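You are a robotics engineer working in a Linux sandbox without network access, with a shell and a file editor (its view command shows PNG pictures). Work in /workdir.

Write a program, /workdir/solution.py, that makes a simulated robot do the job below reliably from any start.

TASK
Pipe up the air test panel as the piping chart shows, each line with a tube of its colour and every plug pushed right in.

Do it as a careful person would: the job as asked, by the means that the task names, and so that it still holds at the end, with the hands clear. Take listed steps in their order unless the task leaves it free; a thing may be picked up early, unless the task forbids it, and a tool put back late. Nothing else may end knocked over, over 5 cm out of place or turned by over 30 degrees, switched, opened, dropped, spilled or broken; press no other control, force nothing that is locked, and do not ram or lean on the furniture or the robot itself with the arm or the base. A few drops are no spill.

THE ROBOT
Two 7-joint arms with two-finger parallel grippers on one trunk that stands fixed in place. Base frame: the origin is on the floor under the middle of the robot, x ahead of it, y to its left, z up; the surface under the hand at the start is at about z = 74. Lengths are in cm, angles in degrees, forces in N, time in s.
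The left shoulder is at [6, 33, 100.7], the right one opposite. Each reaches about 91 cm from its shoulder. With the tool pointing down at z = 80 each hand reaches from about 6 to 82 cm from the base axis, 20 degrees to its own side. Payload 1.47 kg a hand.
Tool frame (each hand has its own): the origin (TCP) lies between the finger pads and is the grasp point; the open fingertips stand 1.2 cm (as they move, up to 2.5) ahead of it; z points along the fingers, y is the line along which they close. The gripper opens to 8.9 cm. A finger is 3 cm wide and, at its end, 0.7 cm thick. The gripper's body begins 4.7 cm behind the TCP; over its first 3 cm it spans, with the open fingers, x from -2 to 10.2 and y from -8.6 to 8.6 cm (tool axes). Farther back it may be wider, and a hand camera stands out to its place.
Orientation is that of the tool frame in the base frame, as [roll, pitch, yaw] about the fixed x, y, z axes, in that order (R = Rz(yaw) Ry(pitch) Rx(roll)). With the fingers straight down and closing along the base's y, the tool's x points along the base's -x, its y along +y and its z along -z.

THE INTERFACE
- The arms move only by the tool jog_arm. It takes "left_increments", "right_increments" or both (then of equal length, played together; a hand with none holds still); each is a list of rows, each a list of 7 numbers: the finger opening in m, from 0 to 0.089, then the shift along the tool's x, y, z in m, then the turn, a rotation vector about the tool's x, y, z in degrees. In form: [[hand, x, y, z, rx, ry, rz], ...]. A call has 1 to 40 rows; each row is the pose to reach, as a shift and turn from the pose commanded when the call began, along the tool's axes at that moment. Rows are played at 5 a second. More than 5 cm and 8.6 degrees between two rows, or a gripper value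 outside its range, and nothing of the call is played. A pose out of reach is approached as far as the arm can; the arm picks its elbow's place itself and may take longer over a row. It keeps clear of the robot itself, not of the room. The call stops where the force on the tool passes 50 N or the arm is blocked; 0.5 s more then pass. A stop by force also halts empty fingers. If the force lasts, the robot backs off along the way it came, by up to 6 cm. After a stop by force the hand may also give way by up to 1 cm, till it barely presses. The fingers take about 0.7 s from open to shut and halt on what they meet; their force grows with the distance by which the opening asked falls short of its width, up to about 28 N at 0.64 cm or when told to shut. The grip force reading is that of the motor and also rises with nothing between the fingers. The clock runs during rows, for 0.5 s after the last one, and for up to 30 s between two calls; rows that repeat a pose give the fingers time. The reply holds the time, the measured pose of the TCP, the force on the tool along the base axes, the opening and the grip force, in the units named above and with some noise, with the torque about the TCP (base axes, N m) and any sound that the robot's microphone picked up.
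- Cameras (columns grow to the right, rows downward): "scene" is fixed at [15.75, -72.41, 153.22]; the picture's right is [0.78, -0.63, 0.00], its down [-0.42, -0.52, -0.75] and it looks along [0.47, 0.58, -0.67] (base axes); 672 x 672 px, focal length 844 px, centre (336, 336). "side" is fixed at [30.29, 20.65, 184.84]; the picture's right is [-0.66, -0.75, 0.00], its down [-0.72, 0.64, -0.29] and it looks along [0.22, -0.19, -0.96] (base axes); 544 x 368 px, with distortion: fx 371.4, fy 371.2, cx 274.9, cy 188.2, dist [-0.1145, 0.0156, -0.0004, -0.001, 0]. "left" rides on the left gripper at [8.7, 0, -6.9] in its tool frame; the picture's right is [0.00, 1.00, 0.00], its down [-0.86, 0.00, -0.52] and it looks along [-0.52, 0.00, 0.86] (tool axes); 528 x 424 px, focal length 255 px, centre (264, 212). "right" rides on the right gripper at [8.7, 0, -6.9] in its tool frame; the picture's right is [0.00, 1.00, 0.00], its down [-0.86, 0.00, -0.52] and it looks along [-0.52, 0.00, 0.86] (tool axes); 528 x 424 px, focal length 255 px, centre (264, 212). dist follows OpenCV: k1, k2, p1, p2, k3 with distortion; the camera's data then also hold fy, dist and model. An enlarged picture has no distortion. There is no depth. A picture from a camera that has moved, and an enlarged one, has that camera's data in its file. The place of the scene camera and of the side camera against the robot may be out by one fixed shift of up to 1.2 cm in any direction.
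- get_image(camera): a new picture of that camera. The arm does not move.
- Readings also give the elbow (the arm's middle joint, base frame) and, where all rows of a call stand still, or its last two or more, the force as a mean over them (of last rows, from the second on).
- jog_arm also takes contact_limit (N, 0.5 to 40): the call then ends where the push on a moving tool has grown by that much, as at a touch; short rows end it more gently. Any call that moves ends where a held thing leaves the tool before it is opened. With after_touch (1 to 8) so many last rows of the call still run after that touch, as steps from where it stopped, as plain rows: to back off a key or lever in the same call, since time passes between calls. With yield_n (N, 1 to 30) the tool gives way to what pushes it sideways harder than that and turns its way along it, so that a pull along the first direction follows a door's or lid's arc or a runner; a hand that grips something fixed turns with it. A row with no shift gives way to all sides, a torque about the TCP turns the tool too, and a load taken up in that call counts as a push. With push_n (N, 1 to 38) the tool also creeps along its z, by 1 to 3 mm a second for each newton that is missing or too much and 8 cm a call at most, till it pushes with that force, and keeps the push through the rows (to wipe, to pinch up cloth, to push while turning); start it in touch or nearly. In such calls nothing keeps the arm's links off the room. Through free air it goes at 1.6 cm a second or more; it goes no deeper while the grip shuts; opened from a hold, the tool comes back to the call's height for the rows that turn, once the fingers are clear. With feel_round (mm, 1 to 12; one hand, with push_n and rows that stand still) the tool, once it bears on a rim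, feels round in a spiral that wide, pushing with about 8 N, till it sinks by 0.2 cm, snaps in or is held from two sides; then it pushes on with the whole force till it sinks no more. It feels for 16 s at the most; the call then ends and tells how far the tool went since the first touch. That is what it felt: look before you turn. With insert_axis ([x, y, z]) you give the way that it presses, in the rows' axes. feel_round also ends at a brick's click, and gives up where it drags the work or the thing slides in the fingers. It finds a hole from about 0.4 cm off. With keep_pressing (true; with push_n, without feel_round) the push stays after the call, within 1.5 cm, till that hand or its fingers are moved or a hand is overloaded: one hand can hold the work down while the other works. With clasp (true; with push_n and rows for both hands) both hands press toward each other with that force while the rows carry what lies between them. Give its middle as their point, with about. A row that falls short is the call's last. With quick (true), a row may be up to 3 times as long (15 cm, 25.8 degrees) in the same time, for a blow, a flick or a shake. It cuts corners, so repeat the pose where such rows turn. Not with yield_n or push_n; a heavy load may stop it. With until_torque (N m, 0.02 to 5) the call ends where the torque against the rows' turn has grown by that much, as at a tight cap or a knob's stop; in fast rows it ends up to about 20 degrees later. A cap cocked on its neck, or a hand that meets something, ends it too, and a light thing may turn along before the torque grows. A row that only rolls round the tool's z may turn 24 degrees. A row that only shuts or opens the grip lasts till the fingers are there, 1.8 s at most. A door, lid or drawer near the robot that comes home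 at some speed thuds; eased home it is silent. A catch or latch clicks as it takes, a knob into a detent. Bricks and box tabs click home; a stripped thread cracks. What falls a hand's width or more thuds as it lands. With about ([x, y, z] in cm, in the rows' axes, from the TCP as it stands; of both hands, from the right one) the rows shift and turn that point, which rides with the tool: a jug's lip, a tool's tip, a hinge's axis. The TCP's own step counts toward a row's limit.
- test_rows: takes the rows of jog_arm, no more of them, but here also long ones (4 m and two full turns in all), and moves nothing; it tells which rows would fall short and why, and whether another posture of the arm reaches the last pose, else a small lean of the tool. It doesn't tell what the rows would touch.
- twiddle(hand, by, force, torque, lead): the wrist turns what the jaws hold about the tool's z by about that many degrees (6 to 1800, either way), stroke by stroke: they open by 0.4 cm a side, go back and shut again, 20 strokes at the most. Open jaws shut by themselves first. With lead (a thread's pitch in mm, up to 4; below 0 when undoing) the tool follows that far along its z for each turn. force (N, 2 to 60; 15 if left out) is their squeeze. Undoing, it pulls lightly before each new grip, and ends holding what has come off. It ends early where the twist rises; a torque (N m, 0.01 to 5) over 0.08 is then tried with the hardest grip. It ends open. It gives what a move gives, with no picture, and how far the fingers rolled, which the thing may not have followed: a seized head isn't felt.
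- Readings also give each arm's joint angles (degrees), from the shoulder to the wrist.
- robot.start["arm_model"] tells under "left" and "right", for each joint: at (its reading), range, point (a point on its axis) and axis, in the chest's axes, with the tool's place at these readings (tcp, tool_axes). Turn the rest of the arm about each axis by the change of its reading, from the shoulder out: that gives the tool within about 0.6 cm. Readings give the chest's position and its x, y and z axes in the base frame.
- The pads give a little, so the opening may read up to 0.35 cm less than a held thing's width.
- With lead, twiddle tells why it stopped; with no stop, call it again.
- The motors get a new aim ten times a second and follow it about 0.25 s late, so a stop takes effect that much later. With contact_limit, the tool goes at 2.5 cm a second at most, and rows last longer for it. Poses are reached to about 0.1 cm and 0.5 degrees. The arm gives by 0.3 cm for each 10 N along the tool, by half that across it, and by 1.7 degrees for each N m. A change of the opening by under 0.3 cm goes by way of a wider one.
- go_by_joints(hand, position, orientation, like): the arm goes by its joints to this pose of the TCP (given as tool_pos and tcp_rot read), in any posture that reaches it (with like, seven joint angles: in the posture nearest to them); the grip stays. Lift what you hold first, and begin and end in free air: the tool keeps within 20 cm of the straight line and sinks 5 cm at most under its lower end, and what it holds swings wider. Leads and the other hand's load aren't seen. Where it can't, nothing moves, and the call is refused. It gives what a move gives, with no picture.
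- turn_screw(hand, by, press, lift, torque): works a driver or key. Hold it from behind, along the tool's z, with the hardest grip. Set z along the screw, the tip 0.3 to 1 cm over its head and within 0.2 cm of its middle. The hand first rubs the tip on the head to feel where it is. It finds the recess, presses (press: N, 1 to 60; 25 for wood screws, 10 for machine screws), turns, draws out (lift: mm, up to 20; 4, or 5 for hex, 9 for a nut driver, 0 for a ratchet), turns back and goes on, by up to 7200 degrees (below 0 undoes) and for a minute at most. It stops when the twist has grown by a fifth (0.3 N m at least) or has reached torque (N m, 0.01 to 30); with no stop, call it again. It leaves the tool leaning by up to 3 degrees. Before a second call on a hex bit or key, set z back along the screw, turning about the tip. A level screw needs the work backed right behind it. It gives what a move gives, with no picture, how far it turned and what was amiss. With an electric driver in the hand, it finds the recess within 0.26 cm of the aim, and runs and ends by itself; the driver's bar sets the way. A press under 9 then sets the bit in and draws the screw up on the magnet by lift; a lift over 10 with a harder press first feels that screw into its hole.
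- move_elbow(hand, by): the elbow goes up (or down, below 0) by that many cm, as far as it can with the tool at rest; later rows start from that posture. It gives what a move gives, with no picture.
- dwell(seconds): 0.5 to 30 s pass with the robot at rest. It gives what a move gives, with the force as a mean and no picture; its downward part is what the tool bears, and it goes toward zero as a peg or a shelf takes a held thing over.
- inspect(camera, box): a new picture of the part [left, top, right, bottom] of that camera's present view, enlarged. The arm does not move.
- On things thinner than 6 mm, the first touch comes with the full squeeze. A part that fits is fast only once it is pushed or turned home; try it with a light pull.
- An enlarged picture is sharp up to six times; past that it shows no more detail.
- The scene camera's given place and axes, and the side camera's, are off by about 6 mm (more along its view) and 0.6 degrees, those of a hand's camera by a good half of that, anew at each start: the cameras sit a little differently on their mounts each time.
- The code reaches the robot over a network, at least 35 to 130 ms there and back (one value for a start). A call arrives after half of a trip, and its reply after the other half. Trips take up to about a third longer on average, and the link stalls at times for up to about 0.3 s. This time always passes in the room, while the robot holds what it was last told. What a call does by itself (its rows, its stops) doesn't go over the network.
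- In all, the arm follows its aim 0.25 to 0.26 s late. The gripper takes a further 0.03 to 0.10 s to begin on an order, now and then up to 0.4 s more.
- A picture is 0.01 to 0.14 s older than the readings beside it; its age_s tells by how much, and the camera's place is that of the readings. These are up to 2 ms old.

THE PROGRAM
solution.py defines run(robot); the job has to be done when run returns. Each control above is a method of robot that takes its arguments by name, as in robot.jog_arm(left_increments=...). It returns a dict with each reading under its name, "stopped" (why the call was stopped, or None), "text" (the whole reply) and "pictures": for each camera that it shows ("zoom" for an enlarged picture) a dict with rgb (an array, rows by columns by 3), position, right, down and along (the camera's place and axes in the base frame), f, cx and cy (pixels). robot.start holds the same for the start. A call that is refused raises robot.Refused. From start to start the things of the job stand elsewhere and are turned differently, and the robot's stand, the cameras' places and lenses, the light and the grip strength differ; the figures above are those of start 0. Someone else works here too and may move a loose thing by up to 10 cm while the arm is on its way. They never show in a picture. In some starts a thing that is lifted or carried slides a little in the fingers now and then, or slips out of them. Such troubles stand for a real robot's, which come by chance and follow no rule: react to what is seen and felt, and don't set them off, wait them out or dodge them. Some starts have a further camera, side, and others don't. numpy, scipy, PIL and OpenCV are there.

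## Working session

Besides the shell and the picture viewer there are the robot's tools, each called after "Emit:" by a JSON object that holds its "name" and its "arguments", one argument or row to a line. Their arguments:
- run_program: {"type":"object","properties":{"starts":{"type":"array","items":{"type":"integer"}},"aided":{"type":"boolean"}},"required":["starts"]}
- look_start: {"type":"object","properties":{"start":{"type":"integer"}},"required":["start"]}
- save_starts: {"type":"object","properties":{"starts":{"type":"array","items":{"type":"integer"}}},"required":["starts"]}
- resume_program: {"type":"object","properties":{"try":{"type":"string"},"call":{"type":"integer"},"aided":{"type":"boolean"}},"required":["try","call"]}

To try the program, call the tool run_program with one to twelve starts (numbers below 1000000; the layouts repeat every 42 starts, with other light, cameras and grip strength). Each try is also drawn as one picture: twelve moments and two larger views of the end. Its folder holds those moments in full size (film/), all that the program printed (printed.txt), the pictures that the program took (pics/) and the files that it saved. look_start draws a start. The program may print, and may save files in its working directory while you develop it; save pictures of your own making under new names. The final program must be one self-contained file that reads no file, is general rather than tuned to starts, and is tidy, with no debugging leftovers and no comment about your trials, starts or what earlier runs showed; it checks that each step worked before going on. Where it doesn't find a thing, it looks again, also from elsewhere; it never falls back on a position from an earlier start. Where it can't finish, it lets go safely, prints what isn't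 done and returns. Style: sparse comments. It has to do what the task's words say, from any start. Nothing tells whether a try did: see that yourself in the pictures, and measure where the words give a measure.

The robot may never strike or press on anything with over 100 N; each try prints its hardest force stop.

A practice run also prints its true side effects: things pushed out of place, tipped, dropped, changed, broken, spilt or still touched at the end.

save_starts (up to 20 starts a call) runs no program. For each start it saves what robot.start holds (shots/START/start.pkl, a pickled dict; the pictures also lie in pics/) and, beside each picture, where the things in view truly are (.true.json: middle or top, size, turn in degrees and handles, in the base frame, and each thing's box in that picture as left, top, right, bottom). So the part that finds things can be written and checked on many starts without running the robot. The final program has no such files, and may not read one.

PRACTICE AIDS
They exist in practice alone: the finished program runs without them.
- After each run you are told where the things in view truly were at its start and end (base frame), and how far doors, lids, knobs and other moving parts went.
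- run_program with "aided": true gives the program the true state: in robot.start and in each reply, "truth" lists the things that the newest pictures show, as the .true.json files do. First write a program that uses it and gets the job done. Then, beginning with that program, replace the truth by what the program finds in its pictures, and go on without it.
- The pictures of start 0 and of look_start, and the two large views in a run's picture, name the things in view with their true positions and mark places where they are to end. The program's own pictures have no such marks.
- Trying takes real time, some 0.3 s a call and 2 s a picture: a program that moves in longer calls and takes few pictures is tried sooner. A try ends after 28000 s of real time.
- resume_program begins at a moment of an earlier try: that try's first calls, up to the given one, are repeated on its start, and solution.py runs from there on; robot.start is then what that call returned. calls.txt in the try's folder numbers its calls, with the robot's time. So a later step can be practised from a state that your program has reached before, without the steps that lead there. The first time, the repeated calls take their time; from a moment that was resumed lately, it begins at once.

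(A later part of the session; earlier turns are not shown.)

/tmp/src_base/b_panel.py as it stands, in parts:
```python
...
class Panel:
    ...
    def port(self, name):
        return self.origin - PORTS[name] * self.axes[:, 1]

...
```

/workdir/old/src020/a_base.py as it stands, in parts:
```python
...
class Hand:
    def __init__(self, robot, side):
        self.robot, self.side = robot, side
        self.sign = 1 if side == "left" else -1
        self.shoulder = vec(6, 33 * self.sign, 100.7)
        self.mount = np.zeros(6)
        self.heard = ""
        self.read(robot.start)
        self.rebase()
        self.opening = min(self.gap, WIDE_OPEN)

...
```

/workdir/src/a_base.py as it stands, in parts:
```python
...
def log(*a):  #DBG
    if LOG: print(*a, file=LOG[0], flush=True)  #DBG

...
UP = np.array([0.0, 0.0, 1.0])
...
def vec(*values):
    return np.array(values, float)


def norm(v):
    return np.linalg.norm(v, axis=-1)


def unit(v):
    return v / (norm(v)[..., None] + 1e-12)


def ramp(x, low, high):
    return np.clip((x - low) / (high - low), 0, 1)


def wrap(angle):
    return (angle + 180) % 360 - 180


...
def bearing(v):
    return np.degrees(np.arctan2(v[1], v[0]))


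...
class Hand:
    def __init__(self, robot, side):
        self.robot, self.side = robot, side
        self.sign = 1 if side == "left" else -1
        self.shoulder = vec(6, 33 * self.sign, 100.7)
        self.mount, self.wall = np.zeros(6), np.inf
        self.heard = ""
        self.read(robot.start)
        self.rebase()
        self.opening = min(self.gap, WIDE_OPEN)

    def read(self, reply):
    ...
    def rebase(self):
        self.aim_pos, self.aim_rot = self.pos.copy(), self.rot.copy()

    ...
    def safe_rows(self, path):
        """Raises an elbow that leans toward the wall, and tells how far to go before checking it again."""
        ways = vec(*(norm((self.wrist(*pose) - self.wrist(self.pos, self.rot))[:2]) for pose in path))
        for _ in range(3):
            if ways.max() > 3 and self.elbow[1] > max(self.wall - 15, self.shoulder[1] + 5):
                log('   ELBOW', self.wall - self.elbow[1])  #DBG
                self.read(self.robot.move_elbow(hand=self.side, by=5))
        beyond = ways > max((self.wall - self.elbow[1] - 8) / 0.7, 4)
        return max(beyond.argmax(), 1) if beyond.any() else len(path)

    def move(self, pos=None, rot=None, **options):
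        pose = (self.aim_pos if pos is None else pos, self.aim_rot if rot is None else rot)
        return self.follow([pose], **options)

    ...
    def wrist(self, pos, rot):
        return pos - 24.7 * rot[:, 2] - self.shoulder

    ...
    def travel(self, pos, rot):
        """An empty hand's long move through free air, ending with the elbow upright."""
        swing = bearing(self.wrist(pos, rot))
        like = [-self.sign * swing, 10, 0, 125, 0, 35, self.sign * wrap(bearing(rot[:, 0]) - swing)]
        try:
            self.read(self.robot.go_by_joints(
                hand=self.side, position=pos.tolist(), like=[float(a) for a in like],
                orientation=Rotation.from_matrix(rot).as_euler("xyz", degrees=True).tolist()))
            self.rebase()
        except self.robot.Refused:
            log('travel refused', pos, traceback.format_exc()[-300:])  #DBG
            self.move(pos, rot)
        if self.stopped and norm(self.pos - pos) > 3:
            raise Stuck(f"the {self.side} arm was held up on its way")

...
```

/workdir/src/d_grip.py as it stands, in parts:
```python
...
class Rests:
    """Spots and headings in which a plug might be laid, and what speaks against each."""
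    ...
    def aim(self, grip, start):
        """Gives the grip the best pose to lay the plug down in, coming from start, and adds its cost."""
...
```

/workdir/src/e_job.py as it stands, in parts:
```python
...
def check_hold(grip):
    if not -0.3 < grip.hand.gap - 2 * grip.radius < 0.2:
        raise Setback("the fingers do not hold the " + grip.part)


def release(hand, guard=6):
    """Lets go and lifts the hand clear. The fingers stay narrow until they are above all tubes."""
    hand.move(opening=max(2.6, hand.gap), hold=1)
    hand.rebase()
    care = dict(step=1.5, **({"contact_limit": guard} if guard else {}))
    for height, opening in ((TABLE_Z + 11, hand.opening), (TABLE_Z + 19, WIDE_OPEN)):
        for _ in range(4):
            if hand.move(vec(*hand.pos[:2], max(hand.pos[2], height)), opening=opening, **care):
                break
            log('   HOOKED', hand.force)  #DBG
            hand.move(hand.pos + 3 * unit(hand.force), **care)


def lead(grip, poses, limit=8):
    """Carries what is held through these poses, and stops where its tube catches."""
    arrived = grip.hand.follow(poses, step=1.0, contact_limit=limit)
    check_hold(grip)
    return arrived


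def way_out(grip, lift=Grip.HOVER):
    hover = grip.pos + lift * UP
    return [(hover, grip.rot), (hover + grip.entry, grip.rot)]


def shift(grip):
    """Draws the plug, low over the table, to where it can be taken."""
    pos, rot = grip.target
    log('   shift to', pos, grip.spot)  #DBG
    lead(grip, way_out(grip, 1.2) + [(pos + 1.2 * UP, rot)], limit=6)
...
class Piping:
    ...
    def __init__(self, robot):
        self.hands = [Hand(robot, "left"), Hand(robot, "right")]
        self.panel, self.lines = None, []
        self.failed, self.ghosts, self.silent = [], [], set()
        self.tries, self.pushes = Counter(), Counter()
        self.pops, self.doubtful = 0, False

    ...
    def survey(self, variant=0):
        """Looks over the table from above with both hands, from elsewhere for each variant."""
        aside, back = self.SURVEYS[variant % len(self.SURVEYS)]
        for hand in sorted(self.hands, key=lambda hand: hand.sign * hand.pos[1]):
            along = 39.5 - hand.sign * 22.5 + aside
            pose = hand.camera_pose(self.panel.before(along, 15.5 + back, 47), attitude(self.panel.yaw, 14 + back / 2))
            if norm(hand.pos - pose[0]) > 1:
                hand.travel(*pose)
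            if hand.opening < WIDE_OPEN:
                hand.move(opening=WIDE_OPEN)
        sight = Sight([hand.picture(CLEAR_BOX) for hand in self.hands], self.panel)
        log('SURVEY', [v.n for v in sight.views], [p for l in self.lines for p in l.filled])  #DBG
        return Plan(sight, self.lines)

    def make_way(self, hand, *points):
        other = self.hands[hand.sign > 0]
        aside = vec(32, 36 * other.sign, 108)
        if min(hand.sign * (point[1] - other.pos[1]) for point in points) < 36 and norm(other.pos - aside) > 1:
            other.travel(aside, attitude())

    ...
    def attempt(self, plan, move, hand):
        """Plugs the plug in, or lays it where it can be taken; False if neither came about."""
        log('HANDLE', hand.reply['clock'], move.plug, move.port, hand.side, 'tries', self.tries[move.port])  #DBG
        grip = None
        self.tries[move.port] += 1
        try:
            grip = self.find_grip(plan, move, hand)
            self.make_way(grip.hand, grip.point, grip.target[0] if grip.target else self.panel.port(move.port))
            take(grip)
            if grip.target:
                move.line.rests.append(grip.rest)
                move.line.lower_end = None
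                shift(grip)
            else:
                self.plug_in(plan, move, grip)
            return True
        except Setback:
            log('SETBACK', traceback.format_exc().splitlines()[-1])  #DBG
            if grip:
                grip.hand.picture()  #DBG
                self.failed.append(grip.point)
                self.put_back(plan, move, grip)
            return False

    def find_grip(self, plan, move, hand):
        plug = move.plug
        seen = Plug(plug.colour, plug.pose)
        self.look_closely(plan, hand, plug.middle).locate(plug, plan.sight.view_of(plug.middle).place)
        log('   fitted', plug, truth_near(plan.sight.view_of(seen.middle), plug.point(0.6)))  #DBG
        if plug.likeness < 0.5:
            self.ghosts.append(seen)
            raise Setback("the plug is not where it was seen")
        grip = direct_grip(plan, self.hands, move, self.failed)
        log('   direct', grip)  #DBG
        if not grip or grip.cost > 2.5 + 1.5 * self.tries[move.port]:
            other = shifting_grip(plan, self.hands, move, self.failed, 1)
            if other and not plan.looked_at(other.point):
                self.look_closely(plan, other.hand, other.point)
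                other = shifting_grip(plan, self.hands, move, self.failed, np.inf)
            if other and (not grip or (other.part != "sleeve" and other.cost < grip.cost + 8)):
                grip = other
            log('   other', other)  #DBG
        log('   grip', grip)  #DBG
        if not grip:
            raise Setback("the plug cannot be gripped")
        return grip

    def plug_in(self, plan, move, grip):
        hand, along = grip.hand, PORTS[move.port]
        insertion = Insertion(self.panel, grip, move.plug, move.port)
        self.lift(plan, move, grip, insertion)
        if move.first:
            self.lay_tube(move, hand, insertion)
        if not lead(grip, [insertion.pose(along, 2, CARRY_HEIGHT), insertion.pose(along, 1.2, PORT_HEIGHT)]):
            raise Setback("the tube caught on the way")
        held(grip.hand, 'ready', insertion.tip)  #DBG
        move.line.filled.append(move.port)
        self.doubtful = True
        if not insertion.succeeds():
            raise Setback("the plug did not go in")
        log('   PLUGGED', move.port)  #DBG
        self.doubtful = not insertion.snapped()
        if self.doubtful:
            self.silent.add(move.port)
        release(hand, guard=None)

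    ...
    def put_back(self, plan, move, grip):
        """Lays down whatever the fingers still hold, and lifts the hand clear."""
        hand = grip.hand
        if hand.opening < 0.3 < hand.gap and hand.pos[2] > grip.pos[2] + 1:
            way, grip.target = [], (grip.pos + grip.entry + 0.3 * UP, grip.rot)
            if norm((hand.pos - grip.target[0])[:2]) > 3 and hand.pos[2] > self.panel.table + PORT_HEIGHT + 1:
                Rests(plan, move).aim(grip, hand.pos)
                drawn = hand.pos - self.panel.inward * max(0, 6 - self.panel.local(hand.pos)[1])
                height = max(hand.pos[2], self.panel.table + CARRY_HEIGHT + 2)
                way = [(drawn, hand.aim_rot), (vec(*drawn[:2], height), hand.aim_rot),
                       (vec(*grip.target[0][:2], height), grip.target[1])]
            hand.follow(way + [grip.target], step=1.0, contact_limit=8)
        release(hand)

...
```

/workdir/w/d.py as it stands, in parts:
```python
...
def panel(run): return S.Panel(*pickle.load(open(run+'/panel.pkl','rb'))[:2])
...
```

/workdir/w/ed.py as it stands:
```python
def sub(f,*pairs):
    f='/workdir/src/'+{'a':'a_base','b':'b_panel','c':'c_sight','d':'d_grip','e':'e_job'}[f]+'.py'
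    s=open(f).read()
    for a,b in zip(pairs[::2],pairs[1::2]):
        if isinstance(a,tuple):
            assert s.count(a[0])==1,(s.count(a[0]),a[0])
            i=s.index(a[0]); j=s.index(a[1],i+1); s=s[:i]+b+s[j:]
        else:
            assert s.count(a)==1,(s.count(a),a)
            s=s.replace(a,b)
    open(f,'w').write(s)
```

```bash
cd /workdir && cat src/b_panel.py; grep ' \. ' runs/023_start784/log.txt | head -12 | cut -c1-140
```

```text
# ---------------------------------------------------------------- the panel

class Panel:
    """The row of ports: the first one's mouth, and the way in."""

    def __init__(self, origin, yaw=0.0):
        self.origin, self.yaw = np.array(origin, float), yaw
        self.axes = heading_axes(yaw)
        self.inward = self.axes[:, 0]
        self.table = self.origin[2] - PORT_HEIGHT

    def port(self, name):
        return self.origin - PORTS[name] * self.axes[:, 1]

    def local(self, points):
        x, y, z = np.moveaxis((points - self.origin) @ self.axes, -1, 0)
        return -y, -x, z + PORT_HEIGHT

    def before(self, along, back, height):
        """A point by its distance along the row, in front of it, and over the table."""
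        return self.origin + np.stack(np.broadcast_arrays(-back, -along, height - PORT_HEIGHT), -1) @ self.axes.T

    def on_table(self, points):
        along, back, _ = self.local(points)
        return (along > -19) & (along < 100) & (back > -0.4) & (back < TABLE_DEPTH)


def upright_circle(count):
    angles = np.arange(count) * 2 * np.pi / count
    return np.stack([0 * angles, np.cos(angles), np.sin(angles)], -1)


def blueness(view):
    rgb = view.rgb.astype(np.float32)
    return np.maximum(rgb[..., 2] - 0.5 * (rgb[..., 0] + rgb[..., 1]), 0)


def ring_likeness(view, blue, points):
    circle = upright_circle(10)
    ring, hole, around = (sample(blue, view.project(points[..., None, :] + r * circle))
                          for r in (0.6, 0.15, 1.25))
    return np.sort(ring, -1)[..., :7].mean(-1) - 0.4 * hole.mean(-1) - 0.8 * around.mean(-1)


def find_row(views):
    """The panel whose ports best explain the blue rings in these views, or None."""
    cell = 0.25
    xs, ys = np.arange(45, 90, cell), np.arange(-75, 70, cell)
    grid = np.stack(np.meshgrid(xs, ys, [TABLE_Z + PORT_HEIGHT], indexing="ij"), -1)[:, :, 0]
    rings = np.max([ring_likeness(view, blueness(view), grid) for view in views], 0)
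    rings = cv2.dilate(np.clip(rings, 0, 40).astype(np.float32), np.ones((5, 3), np.uint8))
    rings = cv2.GaussianBlur(rings, (0, 0), 1)
    best, found = 0, None
    for yaw in np.arange(-12, 12.1, 0.5):
        shifts = np.outer(list(PORTS.values()), heading_axes(yaw)[:2, 1]) / cell
        each = np.array([cv2.warpAffine(rings, np.float32([[1, 0, dy], [0, 1, dx]]), rings.shape[::-1])
                         for dx, dy in shifts])
        total = np.sqrt(each).sum(0)
        i, j = np.unravel_index(total.argmax(), total.shape)
        if total[i, j] > best and (each[:, i, j] > 4).sum() >= 10:
            best, found = total[i, j], Panel(grid[i, j], yaw)
            keep = each[:, i, j]  #DBG
    if found: log('row', found.origin, found.yaw, keep.round())  #DBG
    return found


def measure_ring(view, guess, search=1.2):
    """The pixel of the middle of the port's hole near guess, or None."""
    if not view.shows(guess, 20):
        return None
    steps = np.arange(-search, search + 0.01, 0.08)
    tried = guess + np.stack(np.meshgrid([0], steps, steps), -1).reshape(-1, 3)
    likeness = ring_likeness(view, blueness(view), tried)
    if likeness.max() < 10:
        return None
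    middle = tried[likeness.argmax()]
    light = view.rgb.astype(np.float32) @ np.float32([0.2, 0.5, 0.3])
    circle, radii = upright_circle(32), np.arange(0.2, 0.665, 0.01)
    terms = np.c_[np.ones(32), circle[:, 1:], circle[:, 1] ** 2 - 0.5, circle[:, 1] * circle[:, 2]]
    for _ in range(3):
        spokes = sample(light, view.project(middle + circle[:, None] * radii[:, None]))
        level = (np.median(spokes[:, :8]) + np.median(spokes[:, -14:].max(1))) / 2
        cross = (spokes > level).argmax(1)
        good = np.flatnonzero(cross)
        if len(good) < 26:
            return None
        after, before = spokes[good, cross[good]], spokes[good, cross[good] - 1]
        edge = radii[cross[good]] - 0.01 * (after - level) / (after - before)
        fit = np.linalg.lstsq(terms[good], edge, rcond=None)[0]
        middle = middle + vec(0, fit[1], fit[2])
    if np.std(terms[good] @ fit - edge) > 0.022 or not 0.39 < fit[0] < 0.5:
        return None
    return view.project(middle)


def adjust(panel, hands, sightings):
    """Fits the panel's place and both cameras' mounts to (hand, view, ports, pixels) sightings."""
    start = np.r_[np.zeros(12), panel.origin[:2], TABLE_Z + PORT_HEIGHT, panel.yaw]
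    spread = np.r_[[0.3] * 12, 3, 3, 0.05, 3]

    def misses(x):
        trial, out = Panel(x[12:15], x[15]), []
        for hand, view, names, pixels in sightings:
            view.remount(x[:12].reshape(2, 6)[hands.index(hand)])
            ports = np.array([trial.port(name) for name in names])
            out.append((view.project(ports) - pixels) * view.depth(ports)[:, None] / view.f)
        return np.concatenate(out).ravel()

    x = least_squares(lambda x: np.r_[misses(x) / 0.025, (x - start) / spread], start, loss="soft_l1").x
    for hand, mount in zip(hands, x[:12].reshape(2, 6)):
        hand.mount = mount
    log('adjust', x[12:].round(3).tolist(), x[:12], 'rms', np.std(misses(x)).round(4), 'max', np.abs(misses(x)).max().round(3), [len(s[2]) for s in sightings])  #DBG
    return Panel(x[12:15], x[15]), np.median(np.abs(misses(x)))


def locate_panel(hands):
    """Finds the ports, and calibrates the hand cameras on them while the hands turn round."""
    panel = None
    for x, y, z, tilt in ((44, 19, 100, 15), (42, 25, 95, 25), (48, 16, 104, 5)):
        for hand in hands:
            hand.move(vec(x, hand.sign * y - 4, z), attitude(0, tilt, 180), opening=WIDE_OPEN)
        panel = find_row([hand.picture([left, 60, left + 280, 285]) for hand in hands for left in (0, 248)])
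        if panel:
            break
    else:
        raise Stuck("the panel was not found")

    sightings = []

    def sight(hand, along, zoom):
        view = hand.look_at(panel.before(along, 0, PORT_HEIGHT), zoom)
        seen = {name: measure_ring(view, panel.port(name)) for name in PORTS}
        seen = {name: pixel for name, pixel in seen.items() if pixel is not None}
        if seen:
            sightings.append((hand, view, list(seen), np.array(list(seen.values()))))

    def sight_from(stations, roll):
        for hand in hands:
            for outward, back, height, tilt, zoom in stations:
                along = 24 - outward if hand.sign > 0 else 58 + outward
                pose = hand.camera_pose(panel.before(along, back, height), attitude(panel.yaw, tilt, roll))
                if norm(turn_of(hand.rot.T @ pose[1])) > 90:
                    hand.travel(vec(min(pose[0][0], 50), pose[0][1] + 6 * hand.sign, panel.table + 24),
                                attitude())
                hand.move(*pose, hold=2)
                sight(hand, along, zoom)

    sight_from(((0, 19, 15, 25, 1.5), (0, 15, 25, 0, 1.7)), 180)
    for stations in (((0, 11, 22, 45, 1.5), (12, 11, 19, 50, 1.4)),
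                     ((6, 13, 22, 50, 1.5), (16, 12, 23, 45, 1.6))):
        sight_from(stations, 0)
        if sightings:
            panel, miss = adjust(panel, hands, sightings)
            if miss < 0.03 and all(sum(s[0] is hand and len(s[2]) > 1 for s in sightings) >= 4 for hand in hands):
                return panel
    if len(sightings) < 5:
        raise Stuck("the ports could not be measured")
    return panel


    . 0.0 l [ 38.28   8.31 108.44] [-180.0, 0.0, 180.0] F [-0.6 -0.9  0.7] gap 8.88 el 34.71 [  42  -14   -4  112   -1   82 -142] 
    . 0.0 r [ 40.3  -22.73 104.4 ] [180.0, 0.0, 179.9] F [0.4 0.1 0.8] gap 8.89 el -48.21 [  77  -38  -45  126  -26   83 -138] 
    . 1.6 l [ 43.98  15.   100.09] [-180.0, 15.0, 179.8] F [-0.3  0.3  0.7] gap 8.88 el 36.94 [  37  -20   -8  136  -13   52 -144] 
    . 2.8 r [ 44.02 -22.91 100.07] [-179.9, 15.1, 179.9] F [-0.3  0.1  0. ] gap 8.89 el -49.29 [  72  -40  -45  139  -40   63 -133] 
    . 6.5 l [47.53  5.26 86.45] [179.9, 24.9, 179.9] F [ 0.13 -0.45 -0.27] gap 8.88 el 28.28 [  36    5    0  136  -39   23 -111] 
    . 8.4 l [49.43  5.29 92.07] [-179.8, -0.1, 180.0] F [-0.3  -0.19 -0.08] gap 8.88 el 27.2 [  29   11    3  111    0   58 -147] 
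    . 10.6 r [ 47.62 -28.76  86.39] [179.9, 24.9, 179.9] F [ 0.29  0.01 -0.22] gap 8.89 el -44.34 [  69  -24  -70  152  -66   23 -124] 
    . 12.5 r [ 49.47 -28.72  92.16] [-180.0, 0.3, -179.9] F [-0.37 -0.35  0.34] gap 8.89 el -45.41 [  93  -28  -80  127  -32   62 -150] 
    . 17.0 l [43.48 11.23 98.04] [179.9, -15.0, 0.1] F [ 0.   0.4 -0.5] gap 8.88 el 34.39 [ 31 -16   3 135 -10  49  39] 
    . 18.9 l [43.54  5.3  84.92] [-179.9, -44.8, -0.2] F [ 0.4   0.22 -0.38] gap 8.88 el 28.99 [ 16   2  27 144 -94  30 127] 
    . 21.0 l [44.38 17.2  81.86] [-180.0, -50.1, 0.0] F [0.02 0.44 0.05] gap 8.88 el 30.43 [   9   -1   19  154 -132   28  155] 
    . 24.7 r [ 43.41 -34.74  97.95] [-180.0, -14.8, 0.0] F [-0.5 -1.2  0.5] gap 8.89 el -32.55 [ -3 -30   0 148   1  48  -4] 
```

```bash
cd /workdir && ./py - <<'EOF'
from ed import sub
sub('a',
'''        self.mount, self.wall = np.zeros(6), np.inf
''','''        self.mount = np.zeros(6)
        self.wall = self.shoulder[1] + 16 if side == "left" else np.inf  # taken to be near till it is located
''',
('        ways = vec(*(norm((self.wrist', '        beyond = ways >'),
'''        ways = vec(*(norm((self.wrist(*pose) - self.wrist(self.pos, self.rot)) * vec(1, 1, 0.5)) for pose in path))
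        for _ in range(3):
            before = self.elbow[1]
            if ways.max() > 4.5 and before > max(self.wall - 15, self.shoulder[1] + 5):
                log('   ELBOW', self.wall - self.elbow[1])  #DBG
                self.read(self.robot.move_elbow(hand=self.side, by=5))
            if self.elbow[1] > before - 0.5:
                break
''',
'''        like = [-self.sign * swing, 10, 0, 125, 0, 35, self.sign * wrap(bearing(rot[:, 0]) - swing)]
''','''        # Beside the wall the swing is left to the third joint, which keeps the elbow in line with the shoulder.
        first = -self.sign * swing * ramp(self.wall - self.shoulder[1], 20, 32)
        like = [first, 10, -self.sign * swing - first, 125, 0, 35, self.sign * wrap(bearing(rot[:, 0]) - swing)]
''')
sub('e',
'''        aside, back = self.SURVEYS[variant % len(self.SURVEYS)]
''','''        aside, back = self.SURVEYS[variant % len(self.SURVEYS)]
        back = min(back, self.panel.origin[0] - 55)
''',
('    hand.move(opening=max(2.6, hand.gap), hold=1)','    for height, opening in'),
'''    hand.move(opening=max(2.6, hand.gap), hold=2)
    hand.rebase()
    care = dict(step=1.5, **({"contact_limit": guard} if guard else {}))
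    for _ in range(2):
        push = hand.force * vec(1, 1, 0)
        if guard and norm(push) > 0.9:  # a tube that leans on a finger would ride up with it
            log('   EASE', push)  #DBG
            hand.move(hand.pos + 1.5 * unit(push) + UP, hold=2, **care)
''',
'''            hand.move(hand.pos + 3 * unit(hand.force), **care)
''','''            hand.move(hand.pos + min(norm(hand.force), 3) * unit(hand.force), **care)
''',
('def lead(grip, poses, limit=8):','def way_out'),
'''def lead(grip, poses, limit=8):
    """Carries what is held through these poses; False if its tube catches and a light tug does not free it."""
    hand = grip.hand
    for pose in poses:
        for _ in range(3):
            arrived = hand.move(*pose, step=1.0, contact_limit=limit)
            check_hold(grip)
            if arrived or norm(hand.force) > limit - 2:
                break
            log('   TUG', hand.force)  #DBG
        if not arrived:
            return False
    return True


''',
'''        self.tries, self.pushes = Counter(), Counter()
''','''        self.tries, self.pushes, self.patience = Counter(), Counter(), Counter()
''',
'''            self.make_way(grip.hand, grip.point, grip.target[0] if grip.target else self.panel.port(move.port))
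''','''            self.patience[move.port] += 1.5 if grip.target else -1.5
            self.make_way(grip.hand, grip.point, grip.target[0] if grip.target else self.panel.port(move.port))
''',
'''        if not grip or grip.cost > 2.5 + 1.5 * self.tries[move.port]:
''','''        # Each shift makes an awkward direct grip more welcome, and each direct try a shift.
        patience = self.patience[move.port]
        if not grip or grip.cost > 4 + patience:
''',
'''other.cost < grip.cost + 8)):''','''other.cost < grip.cost + 8 - 2 * patience)):''',
'''                Rests(plan, move).aim(grip, hand.pos)
''','''                if move.first:
                    Rests(plan, move).aim(grip, hand.pos)
''')
EOF
./mk; cat w/su.py | head -60
```

```text
# compact summary: su.py RUNGLOB [-v]
from d import *
SH=lambda p:p.split()[-1]
def ops(r):
    out=[];sv=None
    for line in open(r+'/log.txt'):
        if line.startswith('SURVEY'): sv=line; out.append(dict(sv=line,L=[]))
        elif out: out[-1]['L'].append(line)
    return out
def get(o,k): return [l for l in o['L'] if l.lstrip().startswith(k)]
if __name__=='__main__':
  for r in sorted(glob.glob(sys.argv[1]),key=lambda r:int(r.split('start')[1].split('_')[0])):
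    s=[]
    for i,o in enumerate(ops(r)):
        h=get(o,'HANDLE'); txt=''.join(o['L'])
        if not h: t=f'{i}:-'
        else:
            t=f'{i}:'+SH(re.search(r'> (.*) (left|right) tries',h[0])[1])
            g=get(o,'grip')
            if g and 'None' not in g[0]:
                if 'shift' in g[0]: t+='~'+g[0].split()[1][1:3]
                if 'entry[0. 0.]' not in g[0]: t+='^'
            if get(o,'SETBACK'): t+='!'+'_'.join(get(o,'SETBACK')[0].split()[-2:])
            if get(o,'LAY'): t+=get(o,'LAY')[0].split()[1]
            n=len(get(o,'nudge'))
            if n>13: t+=f'(n{n})'
            if 'snap False' in txt: t+='(nosnap)'
        for w in ('pop','thud','refused','RESEAT','EMPTY','HOOKED','lower end','passed its','leant','blocked','ELBOW'):
            if w in txt: t+='['+w+']'
        s.append(t)
    clock=re.findall(r'\n    \. (\S+)',open(r+'/log.txt').read())[-1]
    pr=open(r+'/printed.txt').read()
    print(r.split('start')[1],clock,'OK' if 'All seven' in pr else 'FAIL '+pr[:40].replace('\n',' '),' '.join(s))
```

```bash
cd /workdir && sed -i "s/'blocked','ELBOW')/'blocked','ELBOW','EASE','TUG')/" w/su.py && cp -r src old/src024
```

```text
(no output)
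```

Emit:
{"name": "run_program", "arguments": {
  "starts": [1297,1341,1384,1386,1429,1478,1526,1571,1617,1671,1714,1750]
}}

```text
start 1297: the program ran to its end; ended at 1072 s after 640 calls; force stops 0; side effects: none; picture: runs/024_start1297/film.png
truly, at the start (base frame, cm): black air tube middle [45.7, 10.0, 74.4]; black plug middle [57.4, 12.9, 74.7], turned -87.0 degrees; black plug middle [57.6, 8.1, 74.7], turned -87.0 degrees; white air tube middle [43.9, 27.6, 74.4]; white plug middle [53.4, 34.9, 74.7], turned -64.0 degrees; white plug middle [55.5, 30.6, 74.7], turned -64.0 degrees; blue air tube middle [36.9, -6.4, 74.6]; blue plug middle [48.8, -6.6, 74.7], turned -103.0 degrees; blue plug middle [48.1, -11.0, 74.7], turned -101.0 degrees; white air tube middle [35.4, -20.8, 74.4]; white plug middle [46.4, -16.0, 74.7], turned -78.0 degrees; white plug middle [47.4, -20.7, 74.7], turned -78.0 degrees; blue air tube middle [39.1, 17.5, 74.4]; blue plug middle [50.5, 21.2, 74.7], turned -84.0 degrees; blue plug middle [51.1, 16.5, 74.7], turned -84.0 degrees; red air tube middle [45.6, -40.2, 74.4]
truly, at the end (base frame, cm): black air tube middle [51.4, 25.3, 77.4]; black plug middle [60.4, 39.4, 78.8], turned -88.0 degrees; black plug middle [60.4, 11.0, 78.8], turned -92.0 degrees; white air tube middle [49.0, 13.1, 77.3]; white plug middle [60.4, 19.5, 78.8], turned -90.0 degrees; white plug middle [60.4, 6.6, 78.8], turned -90.0 degrees; blue air tube middle [49.4, -15.1, 76.6]; blue plug middle [60.3, -6.7, 78.8], turned -89.0 degrees; blue plug middle [60.4, -23.5, 78.8], turned -91.0 degrees; white air tube middle [51.3, -16.3, 77.6]; white plug middle [60.4, -2.3, 78.8], turned -89.0 degrees; white plug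 middle [60.4, -30.5, 78.8], turned -91.0 degrees; blue air tube middle [51.4, 16.3, 77.1]; blue plug middle [60.4, 30.4, 78.8], turned -88.0 degrees; blue plug middle [60.4, 2.2, 78.8], turned -92.0 degrees; red air tube middle [51.8, -26.1, 78.0]
All seven lines are piped.

start 1341: the program ran to its end; ended at 1348 s after 873 calls; force stops 0; side effects: none; picture: runs/024_start1341/film.png
truly, at the start (base frame, cm): black air tube middle [52.1, 2.9, 74.4]; black plug middle [64.1, 1.5, 74.7], turned -108.0 degrees; black plug middle [62.6, -3.0, 74.7], turned -108.0 degrees; white air tube middle [49.9, 19.5, 74.5]; white plug middle [60.6, 25.0, 74.7], turned -74.0 degrees; white plug middle [61.7, 21.0, 74.7], turned -72.0 degrees; blue air tube middle [52.2, -15.1, 74.5]; blue plug middle [63.4, -19.0, 74.7], turned -120.0 degrees; blue plug middle [61.6, -22.4, 74.7], turned -117.0 degrees; white air tube middle [55.1, -35.5, 74.4]; white plug middle [64.6, -28.3, 74.7], turned -67.0 degrees; white plug middle [66.8, -32.6, 74.7], turned -64.0 degrees; blue air tube middle [50.6, 13.5, 74.6]; blue plug middle [61.8, 9.8, 74.7], turned -119.0 degrees; blue plug middle [60.8, 7.3, 74.7], turned -111.0 degrees; red air tube middle [43.6, -37.1, 74.6]
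truly, at the end (base frame, cm): black air tube middle [61.5, 15.4, 77.2]; black plug middle [70.4, 29.4, 78.8], turned -89.0 degrees; black plug middle [70.4, 1.0, 78.8], turned -92.0 degrees; white air tube middle [59.1, 3.1, 77.1]; white plug middle [70.4, 9.5, 78.8], turned -90.0 degrees; white plug middle [70.4, -3.4, 78.8], turned -90.0 degrees; blue air tube middle [59.4, -25.0, 76.8]; blue plug middle [70.3, -16.7, 78.8], turned -89.0 degrees; blue plug middle [70.3, -33.5, 78.8], turned -91.0 degrees; white air tube middle [61.6, -26.4, 76.7]; white plug middle [70.4, -12.3, 78.8], turned -88.0 degrees; white plug middle [70.4, -40.5, 78.8], turned -92.0 degrees; blue air tube middle [61.4, 6.4, 77.4]; blue plug middle [70.4, 20.4, 78.8], turned -89.0 degrees; blue plug middle [70.4, -7.8, 78.8], turned -91.0 degrees; red air tube middle [61.8, -36.0, 77.6]
Stopped: the plugs that are left could not be found or taken
Not done: yellow tube into CUP, yellow tube into EJECTOR VAC

start 1384: the program ran to its end; ended at 1389 s after 855 calls; force stops 0; side effects: none; picture: runs/024_start1384/film.png
truly, at the start (base frame, cm): black air tube middle [49.4, 4.5, 74.4]; black plug middle [61.3, 6.3, 74.7], turned -93.0 degrees; black plug middle [61.1, 1.5, 74.7], turned -93.0 degrees; white air tube middle [43.2, 21.3, 74.9]; white plug middle [52.8, 28.3, 74.7], turned -63.0 degrees; white plug middle [54.2, 25.5, 74.7], turned -60.0 degrees; blue air tube middle [50.2, -14.4, 74.5]; blue plug middle [62.0, -11.7, 74.7], turned -90.0 degrees; blue plug middle [62.0, -16.5, 74.7], turned -90.0 degrees; white air tube middle [37.6, -18.6, 74.4]; white plug middle [49.3, -16.2, 74.7], turned -90.0 degrees; white plug middle [49.4, -21.0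, 74.7], turned -90.0 degrees; blue air tube middle [47.0, 19.7, 74.4]; blue plug middle [58.8, 16.8, 74.7], turned -115.0 degrees; blue plug middle [56.4, 12.1, 74.7], turned -118.0 degrees; red air tube middle [50.3, -38.0, 74.4]
truly, at the end (base frame, cm): black air tube middle [56.5, 20.2, 77.2]; black plug middle [65.4, 34.4, 78.8], turned -89.0 degrees; black plug middle [65.4, 6.0, 78.8], turned -91.0 degrees; white air tube middle [54.1, 8.1, 77.1]; white plug middle [65.4, 14.5, 78.8], turned -90.0 degrees; white plug middle [65.4, 1.6, 78.8], turned -90.0 degrees; blue air tube middle [54.4, -20.3, 76.8]; blue plug middle [65.4, -11.6, 78.8], turned -90.0 degrees; blue plug middle [65.4, -28.5, 78.8], turned -91.0 degrees; white air tube middle [57.4, -21.5, 79.0]; white plug middle [65.4, -35.5, 78.8], turned -91.0 degrees; white plug middle [65.4, -7.3, 78.8], turned -88.0 degrees; blue air tube middle [56.4, 11.4, 77.3]; blue plug middle [65.4, 25.4, 78.8], turned -89.0 degrees; blue plug middle [65.4, -2.8, 78.8], turned -91.0 degrees; red air tube middle [56.8, -31.0, 77.9]
All seven lines are piped.

start 1386: the program ran to its end; ended at 1101 s after 689 calls; force stops 0; side effects: none; picture: runs/024_start1386/film.png
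truly, at the start (base frame, cm): black air tube middle [50.7, 9.3, 75.1]; black plug middle [62.5, 7.4, 74.7], turned -112.0 degrees; black plug middle [60.7, 2.9, 74.7], turned -112.0 degrees; white air tube middle [49.8, 31.2, 74.4]; white plug middle [61.5, 33.9, 74.7], turned -88.0 degrees; white plug middle [61.7, 29.1, 74.7], turned -88.0 degrees; blue air tube middle [42.8, -16.5, 74.4]; blue plug middle [54.5, -13.6, 74.7], turned -88.0 degrees; blue plug middle [54.6, -18.3, 74.7], turned -87.0 degrees; white air tube middle [41.7, -28.6, 74.8]; white plug middle [50.0, -20.3, 74.7], turned -57.0 degrees; white plug middle [51.5, -22.1, 74.7], turned -44.0 degrees; blue air tube middle [43.0, 11.4, 74.4]; blue plug middle [53.9, 16.5, 74.7], turned -77.0 degrees; blue plug middle [55.0, 11.8, 74.7], turned -77.0 degrees; red air tube middle [42.9, -30.6, 74.7]
truly, at the end (base frame, cm): black air tube middle [56.3, 20.2, 77.6]; black plug middle [65.4, 34.4, 78.8], turned -88.0 degrees; black plug middle [65.4, 6.1, 78.8], turned -92.0 degrees; white air tube middle [54.0, 8.1, 77.4]; white plug middle [65.4, 14.5, 78.8], turned -90.0 degrees; white plug middle [65.4, 1.6, 78.8], turned -90.0 degrees; blue air tube middle [54.3, -20.0, 77.4]; blue plug middle [65.4, -11.6, 78.8], turned -90.0 degrees; blue plug middle [65.4, -28.5, 78.8], turned -91.0 degrees; white air tube middle [56.3, -21.4, 77.8]; white plug middle [65.4, -7.2, 78.8], turned -89.0 degrees; white plug middle [65.4, -35.5, 78.8], turned -91.0 degrees; blue air tube middle [56.4, 11.3, 77.1]; blue plug middle [65.4, 25.4, 78.8], turned -88.0 degrees; blue plug middle [65.4, -2.7, 78.8], turned -92.0 degrees; red air tube middle [57.1, -31.1, 77.3]
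All seven lines are piped.

start 1429: the program ran to its end; ended at 2013 s after 1158 calls; force stops 0; side effects: none; picture: runs/024_start1429/film.png
truly, at the start (base frame, cm): black air tube middle [55.2, -2.0, 74.4]; black plug middle [63.3, 7.0, 74.7], turned -55.0 degrees; black plug middle [66.2, 2.9, 74.7], turned -54.0 degrees; white air tube middle [53.7, 27.0, 74.4]; white plug middle [65.7, 26.6, 74.7], turned -104.0 degrees; white plug middle [64.5, 21.9, 74.7], turned -104.0 degrees; blue air tube middle [56.2, -18.1, 74.4]; blue plug middle [67.4, -13.2, 74.7], turned -77.0 degrees; blue plug middle [68.0, -18.0, 74.7], turned -77.0 degrees; white air tube middle [45.9, -20.8, 74.6]; white plug middle [56.8, -25.0, 74.7], turned -123.0 degrees; white plug middle [55.9, -26.9, 74.7], turned -110.0 degrees; blue air tube middle [49.9, 10.7, 74.4]; blue plug middle [60.3, 16.7, 74.7], turned -71.0 degrees; blue plug middle [61.9, 12.2, 74.7], turned -71.0 degrees; red air tube middle [53.7, -40.0, 74.4]
truly, at the end (base frame, cm): black air tube middle [61.4, 20.2, 77.7]; black plug middle [70.4, 34.4, 78.8], turned -88.0 degrees; black plug middle [70.4, 6.0, 78.8], turned -92.0 degrees; white air tube middle [58.9, 8.3, 77.7]; white plug middle [70.4, 14.5, 78.8], turned -90.0 degrees; white plug middle [70.4, 1.6, 78.8], turned -91.0 degrees; blue air tube middle [59.5, -20.2, 76.5]; blue plug middle [70.4, -11.7, 78.8], turned -89.0 degrees; blue plug middle [70.4, -28.5, 78.7], turned -90.0 degrees; white air tube middle [64.1, -22.5, 79.0]; white plug middle [70.4, -35.5, 78.8], turned -92.0 degrees; white plug middle [70.2, -7.3, 78.8], turned -87.0 degrees; blue air tube middle [61.5, 10.4, 77.5]; blue plug middle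 [70.3, 25.4, 78.8], turned -88.0 degrees; blue plug middle [70.3, -2.8, 78.8], turned -91.0 degrees; red air tube middle [61.9, -31.0, 77.6]
All seven lines are piped.

start 1478: the program ran to its end; ended at 1392 s after 876 calls; force stops 0; side effects: none; picture: runs/024_start1478/film.png
truly, at the start (base frame, cm): black air tube middle [43.6, 16.5, 74.9]; black plug middle [53.9, 11.6, 74.8], turned 72.0 degrees; black plug middle [50.9, 7.5, 74.7], turned 33.0 degrees; white air tube middle [37.0, 29.7, 74.5]; white plug middle [47.8, 33.9, 74.9], turned 118.0 degrees; white plug middle [48.4, 30.6, 74.7], turned 88.0 degrees; blue air tube middle [42.5, -3.3, 75.2]; blue plug middle [53.0, -7.7, 74.7], turned 75.0 degrees; blue plug middle [51.1, -11.0, 74.8], turned 41.0 degrees; white air tube middle [34.6, -17.5, 74.4]; white plug middle [46.6, -16.1, 74.7], turned -95.0 degrees; white plug middle [46.2, -20.9, 74.7], turned -95.0 degrees; blue air tube middle [38.6, 18.7, 74.6]; blue plug middle [49.9, 22.2, 74.7], turned -81.0 degrees; blue plug middle [50.1, 20.4, 74.7], turned -72.0 degrees; red air tube middle [31.2, -26.8, 74.4]
truly, at the end (base frame, cm): black air tube middle [51.5, 25.3, 77.6]; black plug middle [60.4, 11.1, 78.8], turned 88.0 degrees; black plug middle [60.4, 39.5, 78.8], turned 92.0 degrees; white air tube middle [49.1, 13.0, 77.5]; white plug middle [60.4, 6.6, 78.8], turned 90.0 degrees; white plug middle [60.4, 19.5, 78.8], turned 90.0 degrees; blue air tube middle [50.2, -16.3, 77.3]; blue plug middle [60.4, -6.6, 78.8], turned 88.0 degrees; blue plug middle [60.4, -23.5, 78.8], turned -94.0 degrees; white air tube middle [51.6, -16.8, 77.4]; white plug middle [60.4, -2.3, 78.8], turned -88.0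 degrees; white plug middle [60.4, -30.5, 78.8], turned -92.0 degrees; blue air tube middle [51.3, 16.3, 77.6]; blue plug middle [60.4, 30.5, 78.8], turned -89.0 degrees; blue plug middle [60.4, 2.2, 78.8], turned -91.0 degrees; red air tube middle [52.0, -26.2, 77.8]
All seven lines are piped.

start 1526: the program ran to its end; ended at 1235 s after 767 calls; force stops 0; side effects: none; picture: runs/024_start1526/film.png
truly, at the start (base frame, cm): black air tube middle [30.8, 1.5, 74.4]; black plug middle [42.8, 0.7, 74.7], turned -105.0 degrees; black plug middle [41.5, -3.9, 74.7], turned -105.0 degrees; white air tube middle [37.0, 17.5, 74.4]; white plug middle [44.9, 26.5, 74.7], turned -53.0 degrees; white plug middle [47.8, 22.7, 74.7], turned -53.0 degrees; blue air tube middle [35.0, -18.4, 74.6]; blue plug middle [46.8, -18.6, 74.7], turned -101.0 degrees; blue plug middle [46.4, -22.2, 74.7], turned -99.0 degrees; white air tube middle [29.0, -32.4, 74.4]; white plug middle [39.5, -26.6, 74.7], turned -72.0 degrees; white plug middle [40.9, -31.1, 74.7], turned -72.0 degrees; blue air tube middle [40.7, 4.9, 74.8]; blue plug middle [52.2, 7.4, 74.7], turned -87.0 degrees; blue plug middle [52.4, 2.6, 74.7], turned -87.0 degrees; red air tube middle [38.2, -48.0, 74.4]
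truly, at the end (base frame, cm): black air tube middle [46.5, 15.2, 77.2]; black plug middle [55.4, 29.4, 78.8], turned -88.0 degrees; black plug middle [55.4, 1.0, 78.8], turned -91.0 degrees; white air tube middle [44.0, 3.1, 77.4]; white plug middle [55.4, 9.5, 78.8], turned -90.0 degrees; white plug middle [55.4, -3.4, 78.8], turned -90.0 degrees; blue air tube middle [44.5, -25.0, 76.6]; blue plug middle [55.4, -16.6, 78.8], turned -90.0 degrees; blue plug middle [55.4, -33.5, 78.8], turned -91.0 degrees; white air tube middle [46.3, -26.4, 77.8]; white plug middle [55.4, -12.3, 78.8], turned -89.0 degrees; white plug middle [55.4, -40.5, 78.8], turned -92.0 degrees; blue air tube middle [46.3, 6.4, 77.3]; blue plug middle [55.4, 20.4, 78.8], turned -88.0 degrees; blue plug middle [55.4, -7.8, 78.8], turned -91.0 degrees; red air tube middle [46.8, -36.1, 77.7]
All seven lines are piped.

start 1571: the program ran to its end; ended at 1326 s after 830 calls; force stops 0; side effects: none; picture: runs/024_start1571/film.png
truly, at the start (base frame, cm): black air tube middle [45.9, 7.9, 74.9]; black plug middle [57.8, 8.1, 74.7], turned -102.0 degrees; black plug middle [56.8, 3.4, 74.7], turned -101.0 degrees; white air tube middle [43.8, 20.7, 74.4]; white plug middle [54.6, 26.0, 74.7], turned -75.0 degrees; white plug middle [55.8, 21.4, 74.7], turned -75.0 degrees; blue air tube middle [37.1, -14.4, 74.9]; blue plug middle [48.8, -15.7, 74.7], turned -106.0 degrees; blue plug middle [48.5, -17.0, 75.3], turned -95.0 degrees; white air tube middle [44.1, -20.4, 74.4]; white plug middle [56.3, -18.7, 74.7], turned -107.0 degrees; white plug middle [54.8, -23.1, 74.7], turned -108.0 degrees; blue air tube middle [30.0, 7.1, 74.3]; blue plug middle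 [41.4, 10.8, 74.7], turned -84.0 degrees; blue plug middle [42.0, 6.1, 74.7], turned -84.0 degrees; red air tube middle [45.4, -43.8, 74.4]
truly, at the end (base frame, cm): black air tube middle [51.4, 20.2, 77.3]; black plug middle [60.4, 34.4, 78.8], turned -88.0 degrees; black plug middle [60.4, 6.0, 78.8], turned -92.0 degrees; white air tube middle [49.0, 8.1, 77.2]; white plug middle [60.4, 14.5, 78.8], turned -90.0 degrees; white plug middle [60.4, 1.6, 78.8], turned -91.0 degrees; blue air tube middle [49.3, -20.0, 77.5]; blue plug middle [60.3, -28.5, 78.8], turned 90.0 degrees; blue plug middle [60.4, -11.6, 78.8], turned 90.0 degrees; white air tube middle [51.5, -21.8, 77.5]; white plug middle [60.4, -7.3, 78.8], turned -88.0 degrees; white plug middle [60.4, -35.5, 78.8], turned -91.0 degrees; blue air tube middle [51.3, 11.3, 77.4]; blue plug middle [60.4, 25.4, 78.8], turned -88.0 degrees; blue plug middle [60.4, -2.8, 78.8], turned -92.0 degrees; red air tube middle [51.9, -31.0, 77.4]
All seven lines are piped.

start 1617: the program ran to its end; ended at 1285 s after 771 calls; force stops 0; side effects: none; picture: runs/024_start1617/film.png
truly, at the start (base frame, cm): black air tube middle [42.1, 4.3, 74.4]; black plug middle [54.1, 4.1, 74.7], turned -103.0 degrees; black plug middle [53.0, -0.6, 74.7], turned -103.0 degrees; white air tube middle [48.0, 15.6, 74.4]; white plug middle [57.1, 23.5, 74.7], turned -61.0 degrees; white plug middle [59.4, 19.3, 74.7], turned -61.0 degrees; blue air tube middle [47.8, -23.6, 74.4]; blue plug middle [58.2, -17.6, 74.7], turned -72.0 degrees; blue plug middle [59.7, -22.2, 74.7], turned -72.0 degrees; white air tube middle [45.2, -31.3, 74.6]; white plug middle [56.3, -26.7, 74.7], turned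 -77.0 degrees; white plug middle [56.6, -29.4, 74.7], turned -68.0 degrees; blue air tube middle [50.4, 2.9, 75.1]; blue plug middle [59.3, 11.0, 74.7], turned -65.0 degrees; blue plug middle [61.2, 6.7, 74.7], turned -65.0 degrees; red air tube middle [46.8, -37.3, 74.6]
truly, at the end (base frame, cm): black air tube middle [56.4, 15.2, 77.8]; black plug middle [65.4, 29.4, 78.8], turned -89.0 degrees; black plug middle [65.4, 1.0, 78.8], turned -91.0 degrees; white air tube middle [54.1, 3.2, 77.0]; white plug middle [65.4, 9.5, 78.8], turned -90.0 degrees; white plug middle [65.4, -3.4, 78.8], turned -90.0 degrees; blue air tube middle [54.4, -24.7, 76.6]; blue plug middle [65.4, -16.6, 78.8], turned -90.0 degrees; blue plug middle [65.3, -33.5, 78.8], turned -92.0 degrees; white air tube middle [58.0, -28.9, 78.2]; white plug middle [65.4, -12.3, 78.8], turned -87.0 degrees; white plug middle [65.4, -40.6, 78.8], turned -88.0 degrees; blue air tube middle [56.5, 5.8, 77.2]; blue plug middle [65.4, 20.4, 78.8], turned -88.0 degrees; blue plug middle [65.4, -7.8, 78.8], turned -92.0 degrees; red air tube middle [56.8, -36.0, 78.3]
All seven lines are piped.

start 1671: the program ran to its end; ended at 1058 s after 648 calls; force stops 0; side effects: none; picture: runs/024_start1671/film.png
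truly, at the start (base frame, cm): black air tube middle [53.0, 12.5, 74.4]; black plug middle [64.3, 16.3, 74.7], turned -83.0 degrees; black plug middle [64.9, 11.5, 74.7], turned -83.0 degrees; white air tube middle [53.9, 39.1, 74.4]; white plug middle [65.3, 43.0, 74.7], turned -83.0 degrees; white plug middle [65.9, 38.2, 74.7], turned -83.0 degrees; blue air tube middle [49.5, -1.0, 74.9]; blue plug middle [60.9, -3.2, 74.7], turned 82.0 degrees; blue plug middle [58.7, -7.8, 74.8], turned 49.0 degrees; white air tube middle [45.1, -13.6, 74.4]; white plug middle [56.6, -10.1, 74.7], turned -84.0 degrees; white plug middle [57.1, -14.9, 74.7], turned -84.0 degrees; blue air tube middle [49.0, 21.5, 74.4]; blue plug middle [59.8, 26.7, 74.7], turned -76.0 degrees; blue plug middle [61.0, 22.1, 74.7], turned -76.0 degrees; red air tube middle [50.0, -31.9, 74.4]
truly, at the end (base frame, cm): black air tube middle [62.1, 29.3, 77.6]; black plug middle [70.4, 44.4, 78.8], turned -88.0 degrees; black plug middle [70.4, 16.0, 78.8], turned -90.0 degrees; white air tube middle [59.0, 18.2, 77.4]; white plug middle [70.4, 24.5, 78.8], turned -90.0 degrees; white plug middle [70.4, 11.6, 78.8], turned -91.0 degrees; blue air tube middle [59.5, -10.1, 76.8]; blue plug middle [70.4, -18.5, 78.8], turned 89.0 degrees; blue plug middle [70.4, -1.6, 78.8], turned 91.0 degrees; white air tube middle [61.2, -11.3, 77.8]; white plug middle [70.4, 2.7, 78.8], turned -88.0 degrees; white plug middle [70.4, -25.5, 78.8], turned -92.0 degrees; blue air tube middle [61.7, 22.4, 77.1]; blue plug middle [70.4, 35.5, 78.8], turned -90.0 degrees; blue plug middle [70.4, 7.2, 78.8], turned -92.0 degrees; red air tube middle [61.7, -21.1, 78.1]
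All seven lines are piped.

start 1714: the program ran to its end; ended at 1217 s after 733 calls; force stops 0; side effects: none; picture: runs/024_start1714/film.png
truly, at the start (base frame, cm): black air tube middle [35.3, 13.9, 74.5]; black plug middle [43.4, 24.1, 74.7], turned -52.0 degrees; black plug middle [48.3, 12.5, 74.7], turned -84.0 degrees; white air tube middle [42.9, 45.3, 74.4]; white plug middle [54.1, 41.0, 74.7], turned -122.0 degrees; white plug middle [51.6, 37.0, 74.7], turned -122.0 degrees; blue air tube middle [37.4, -6.3, 74.5]; blue plug middle [48.2, -10.0, 74.8], turned -118.0 degrees; blue plug middle [49.0, -7.0, 74.7], turned -86.0 degrees; white air tube middle [44.1, -10.4, 74.4]; white plug middle [56.0, -7.7, 74.7], turned -96.0 degrees; white plug middle [55.5, -12.5, 74.7], turned -96.0 degrees; blue air tube middle [46.7, 17.6, 74.4]; blue plug middle [58.8, 15.9, 74.7], turned -109.0 degrees; blue plug middle [56.7, 11.1, 74.7], turned -110.0 degrees; red air tube middle [42.8, -28.1, 74.4]
truly, at the end (base frame, cm): black air tube middle [52.4, 30.1, 78.3]; black plug middle [60.4, 16.0, 78.8], turned -92.0 degrees; black plug middle [60.4, 44.4, 78.8], turned -88.0 degrees; white air tube middle [49.0, 18.5, 77.2]; white plug middle [60.4, 24.5, 78.8], turned -89.0 degrees; white plug middle [60.4, 11.6, 78.8], turned -92.0 degrees; blue air tube middle [49.5, -10.0, 76.6]; blue plug middle [60.4, -1.6, 78.8], turned -89.0 degrees; blue plug middle [60.4, -18.5, 78.8], turned -91.0 degrees; white air tube middle [51.3, -11.7, 77.8]; white plug middle [60.4, 2.7, 78.8], turned -89.0 degrees; white plug middle [60.4, -25.5, 78.8], turned -92.0 degrees; blue air tube middle [51.6, 21.8, 76.6]; blue plug middle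 [60.4, 35.4, 78.8], turned -89.0 degrees; blue plug middle [60.4, 7.2, 78.8], turned -92.0 degrees; red air tube middle [51.9, -21.0, 77.7]
All seven lines are piped.

start 1750: the program ran to its end; ended at 1726 s after 1151 calls; force stops 0; side effects: none; picture: runs/024_start1750/film.png
truly, at the start (base frame, cm): black air tube middle [32.6, -1.7, 74.4]; black plug middle [43.3, 3.8, 74.7], turned -74.0 degrees; black plug middle [44.6, -0.8, 74.7], turned -74.0 degrees; white air tube middle [39.3, 22.2, 74.4]; white plug middle [51.2, 20.8, 74.7], turned -108.0 degrees; white plug middle [49.7, 16.3, 74.7], turned -108.0 degrees; blue air tube middle [38.2, -23.1, 74.4]; blue plug middle [49.6, -19.4, 74.7], turned -84.0 degrees; blue plug middle [50.2, -24.2, 74.7], turned -84.0 degrees; white air tube middle [33.9, -29.5, 74.6]; white plug middle [45.3, -27.8, 74.9], turned 104.0 degrees; white plug middle [45.1, -32.7, 74.7], turned 69.0 degrees; blue air tube middle [34.3, 11.7, 74.4]; blue plug middle [46.3, 12.3, 74.7], turned -98.0 degrees; blue plug middle [45.6, 7.6, 74.7], turned -98.0 degrees; red air tube middle [38.8, -36.7, 74.4]
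truly, at the end (base frame, cm): black air tube middle [46.5, 15.3, 77.2]; black plug middle [55.4, 29.5, 78.8], turned -88.0 degrees; black plug middle [55.4, 1.1, 78.8], turned -92.0 degrees; white air tube middle [44.1, 3.1, 76.7]; white plug middle [55.4, 9.5, 78.8], turned -90.0 degrees; white plug middle [55.4, -3.4, 78.8], turned -90.0 degrees; blue air tube middle [44.5, -25.5, 77.1]; blue plug middle [55.4, -16.6, 78.8], turned -89.0 degrees; blue plug middle [55.4, -33.5, 78.8], turned -90.0 degrees; white air tube middle [46.5, -26.3, 77.3]; white plug middle [55.4, -40.4, 78.8], turned 88.0 degrees; white plug middle [55.4, -12.3, 78.8], turned 92.0 degrees; blue air tube middle [46.3, 6.3, 77.9]; blue plug middle [55.4, 20.5, 78.8], turned -89.0 degrees; blue plug middle [55.4, -7.8, 78.8], turned -90.0 degrees; red air tube middle [46.7, -36.1, 78.0]
All seven lines are piped.
```

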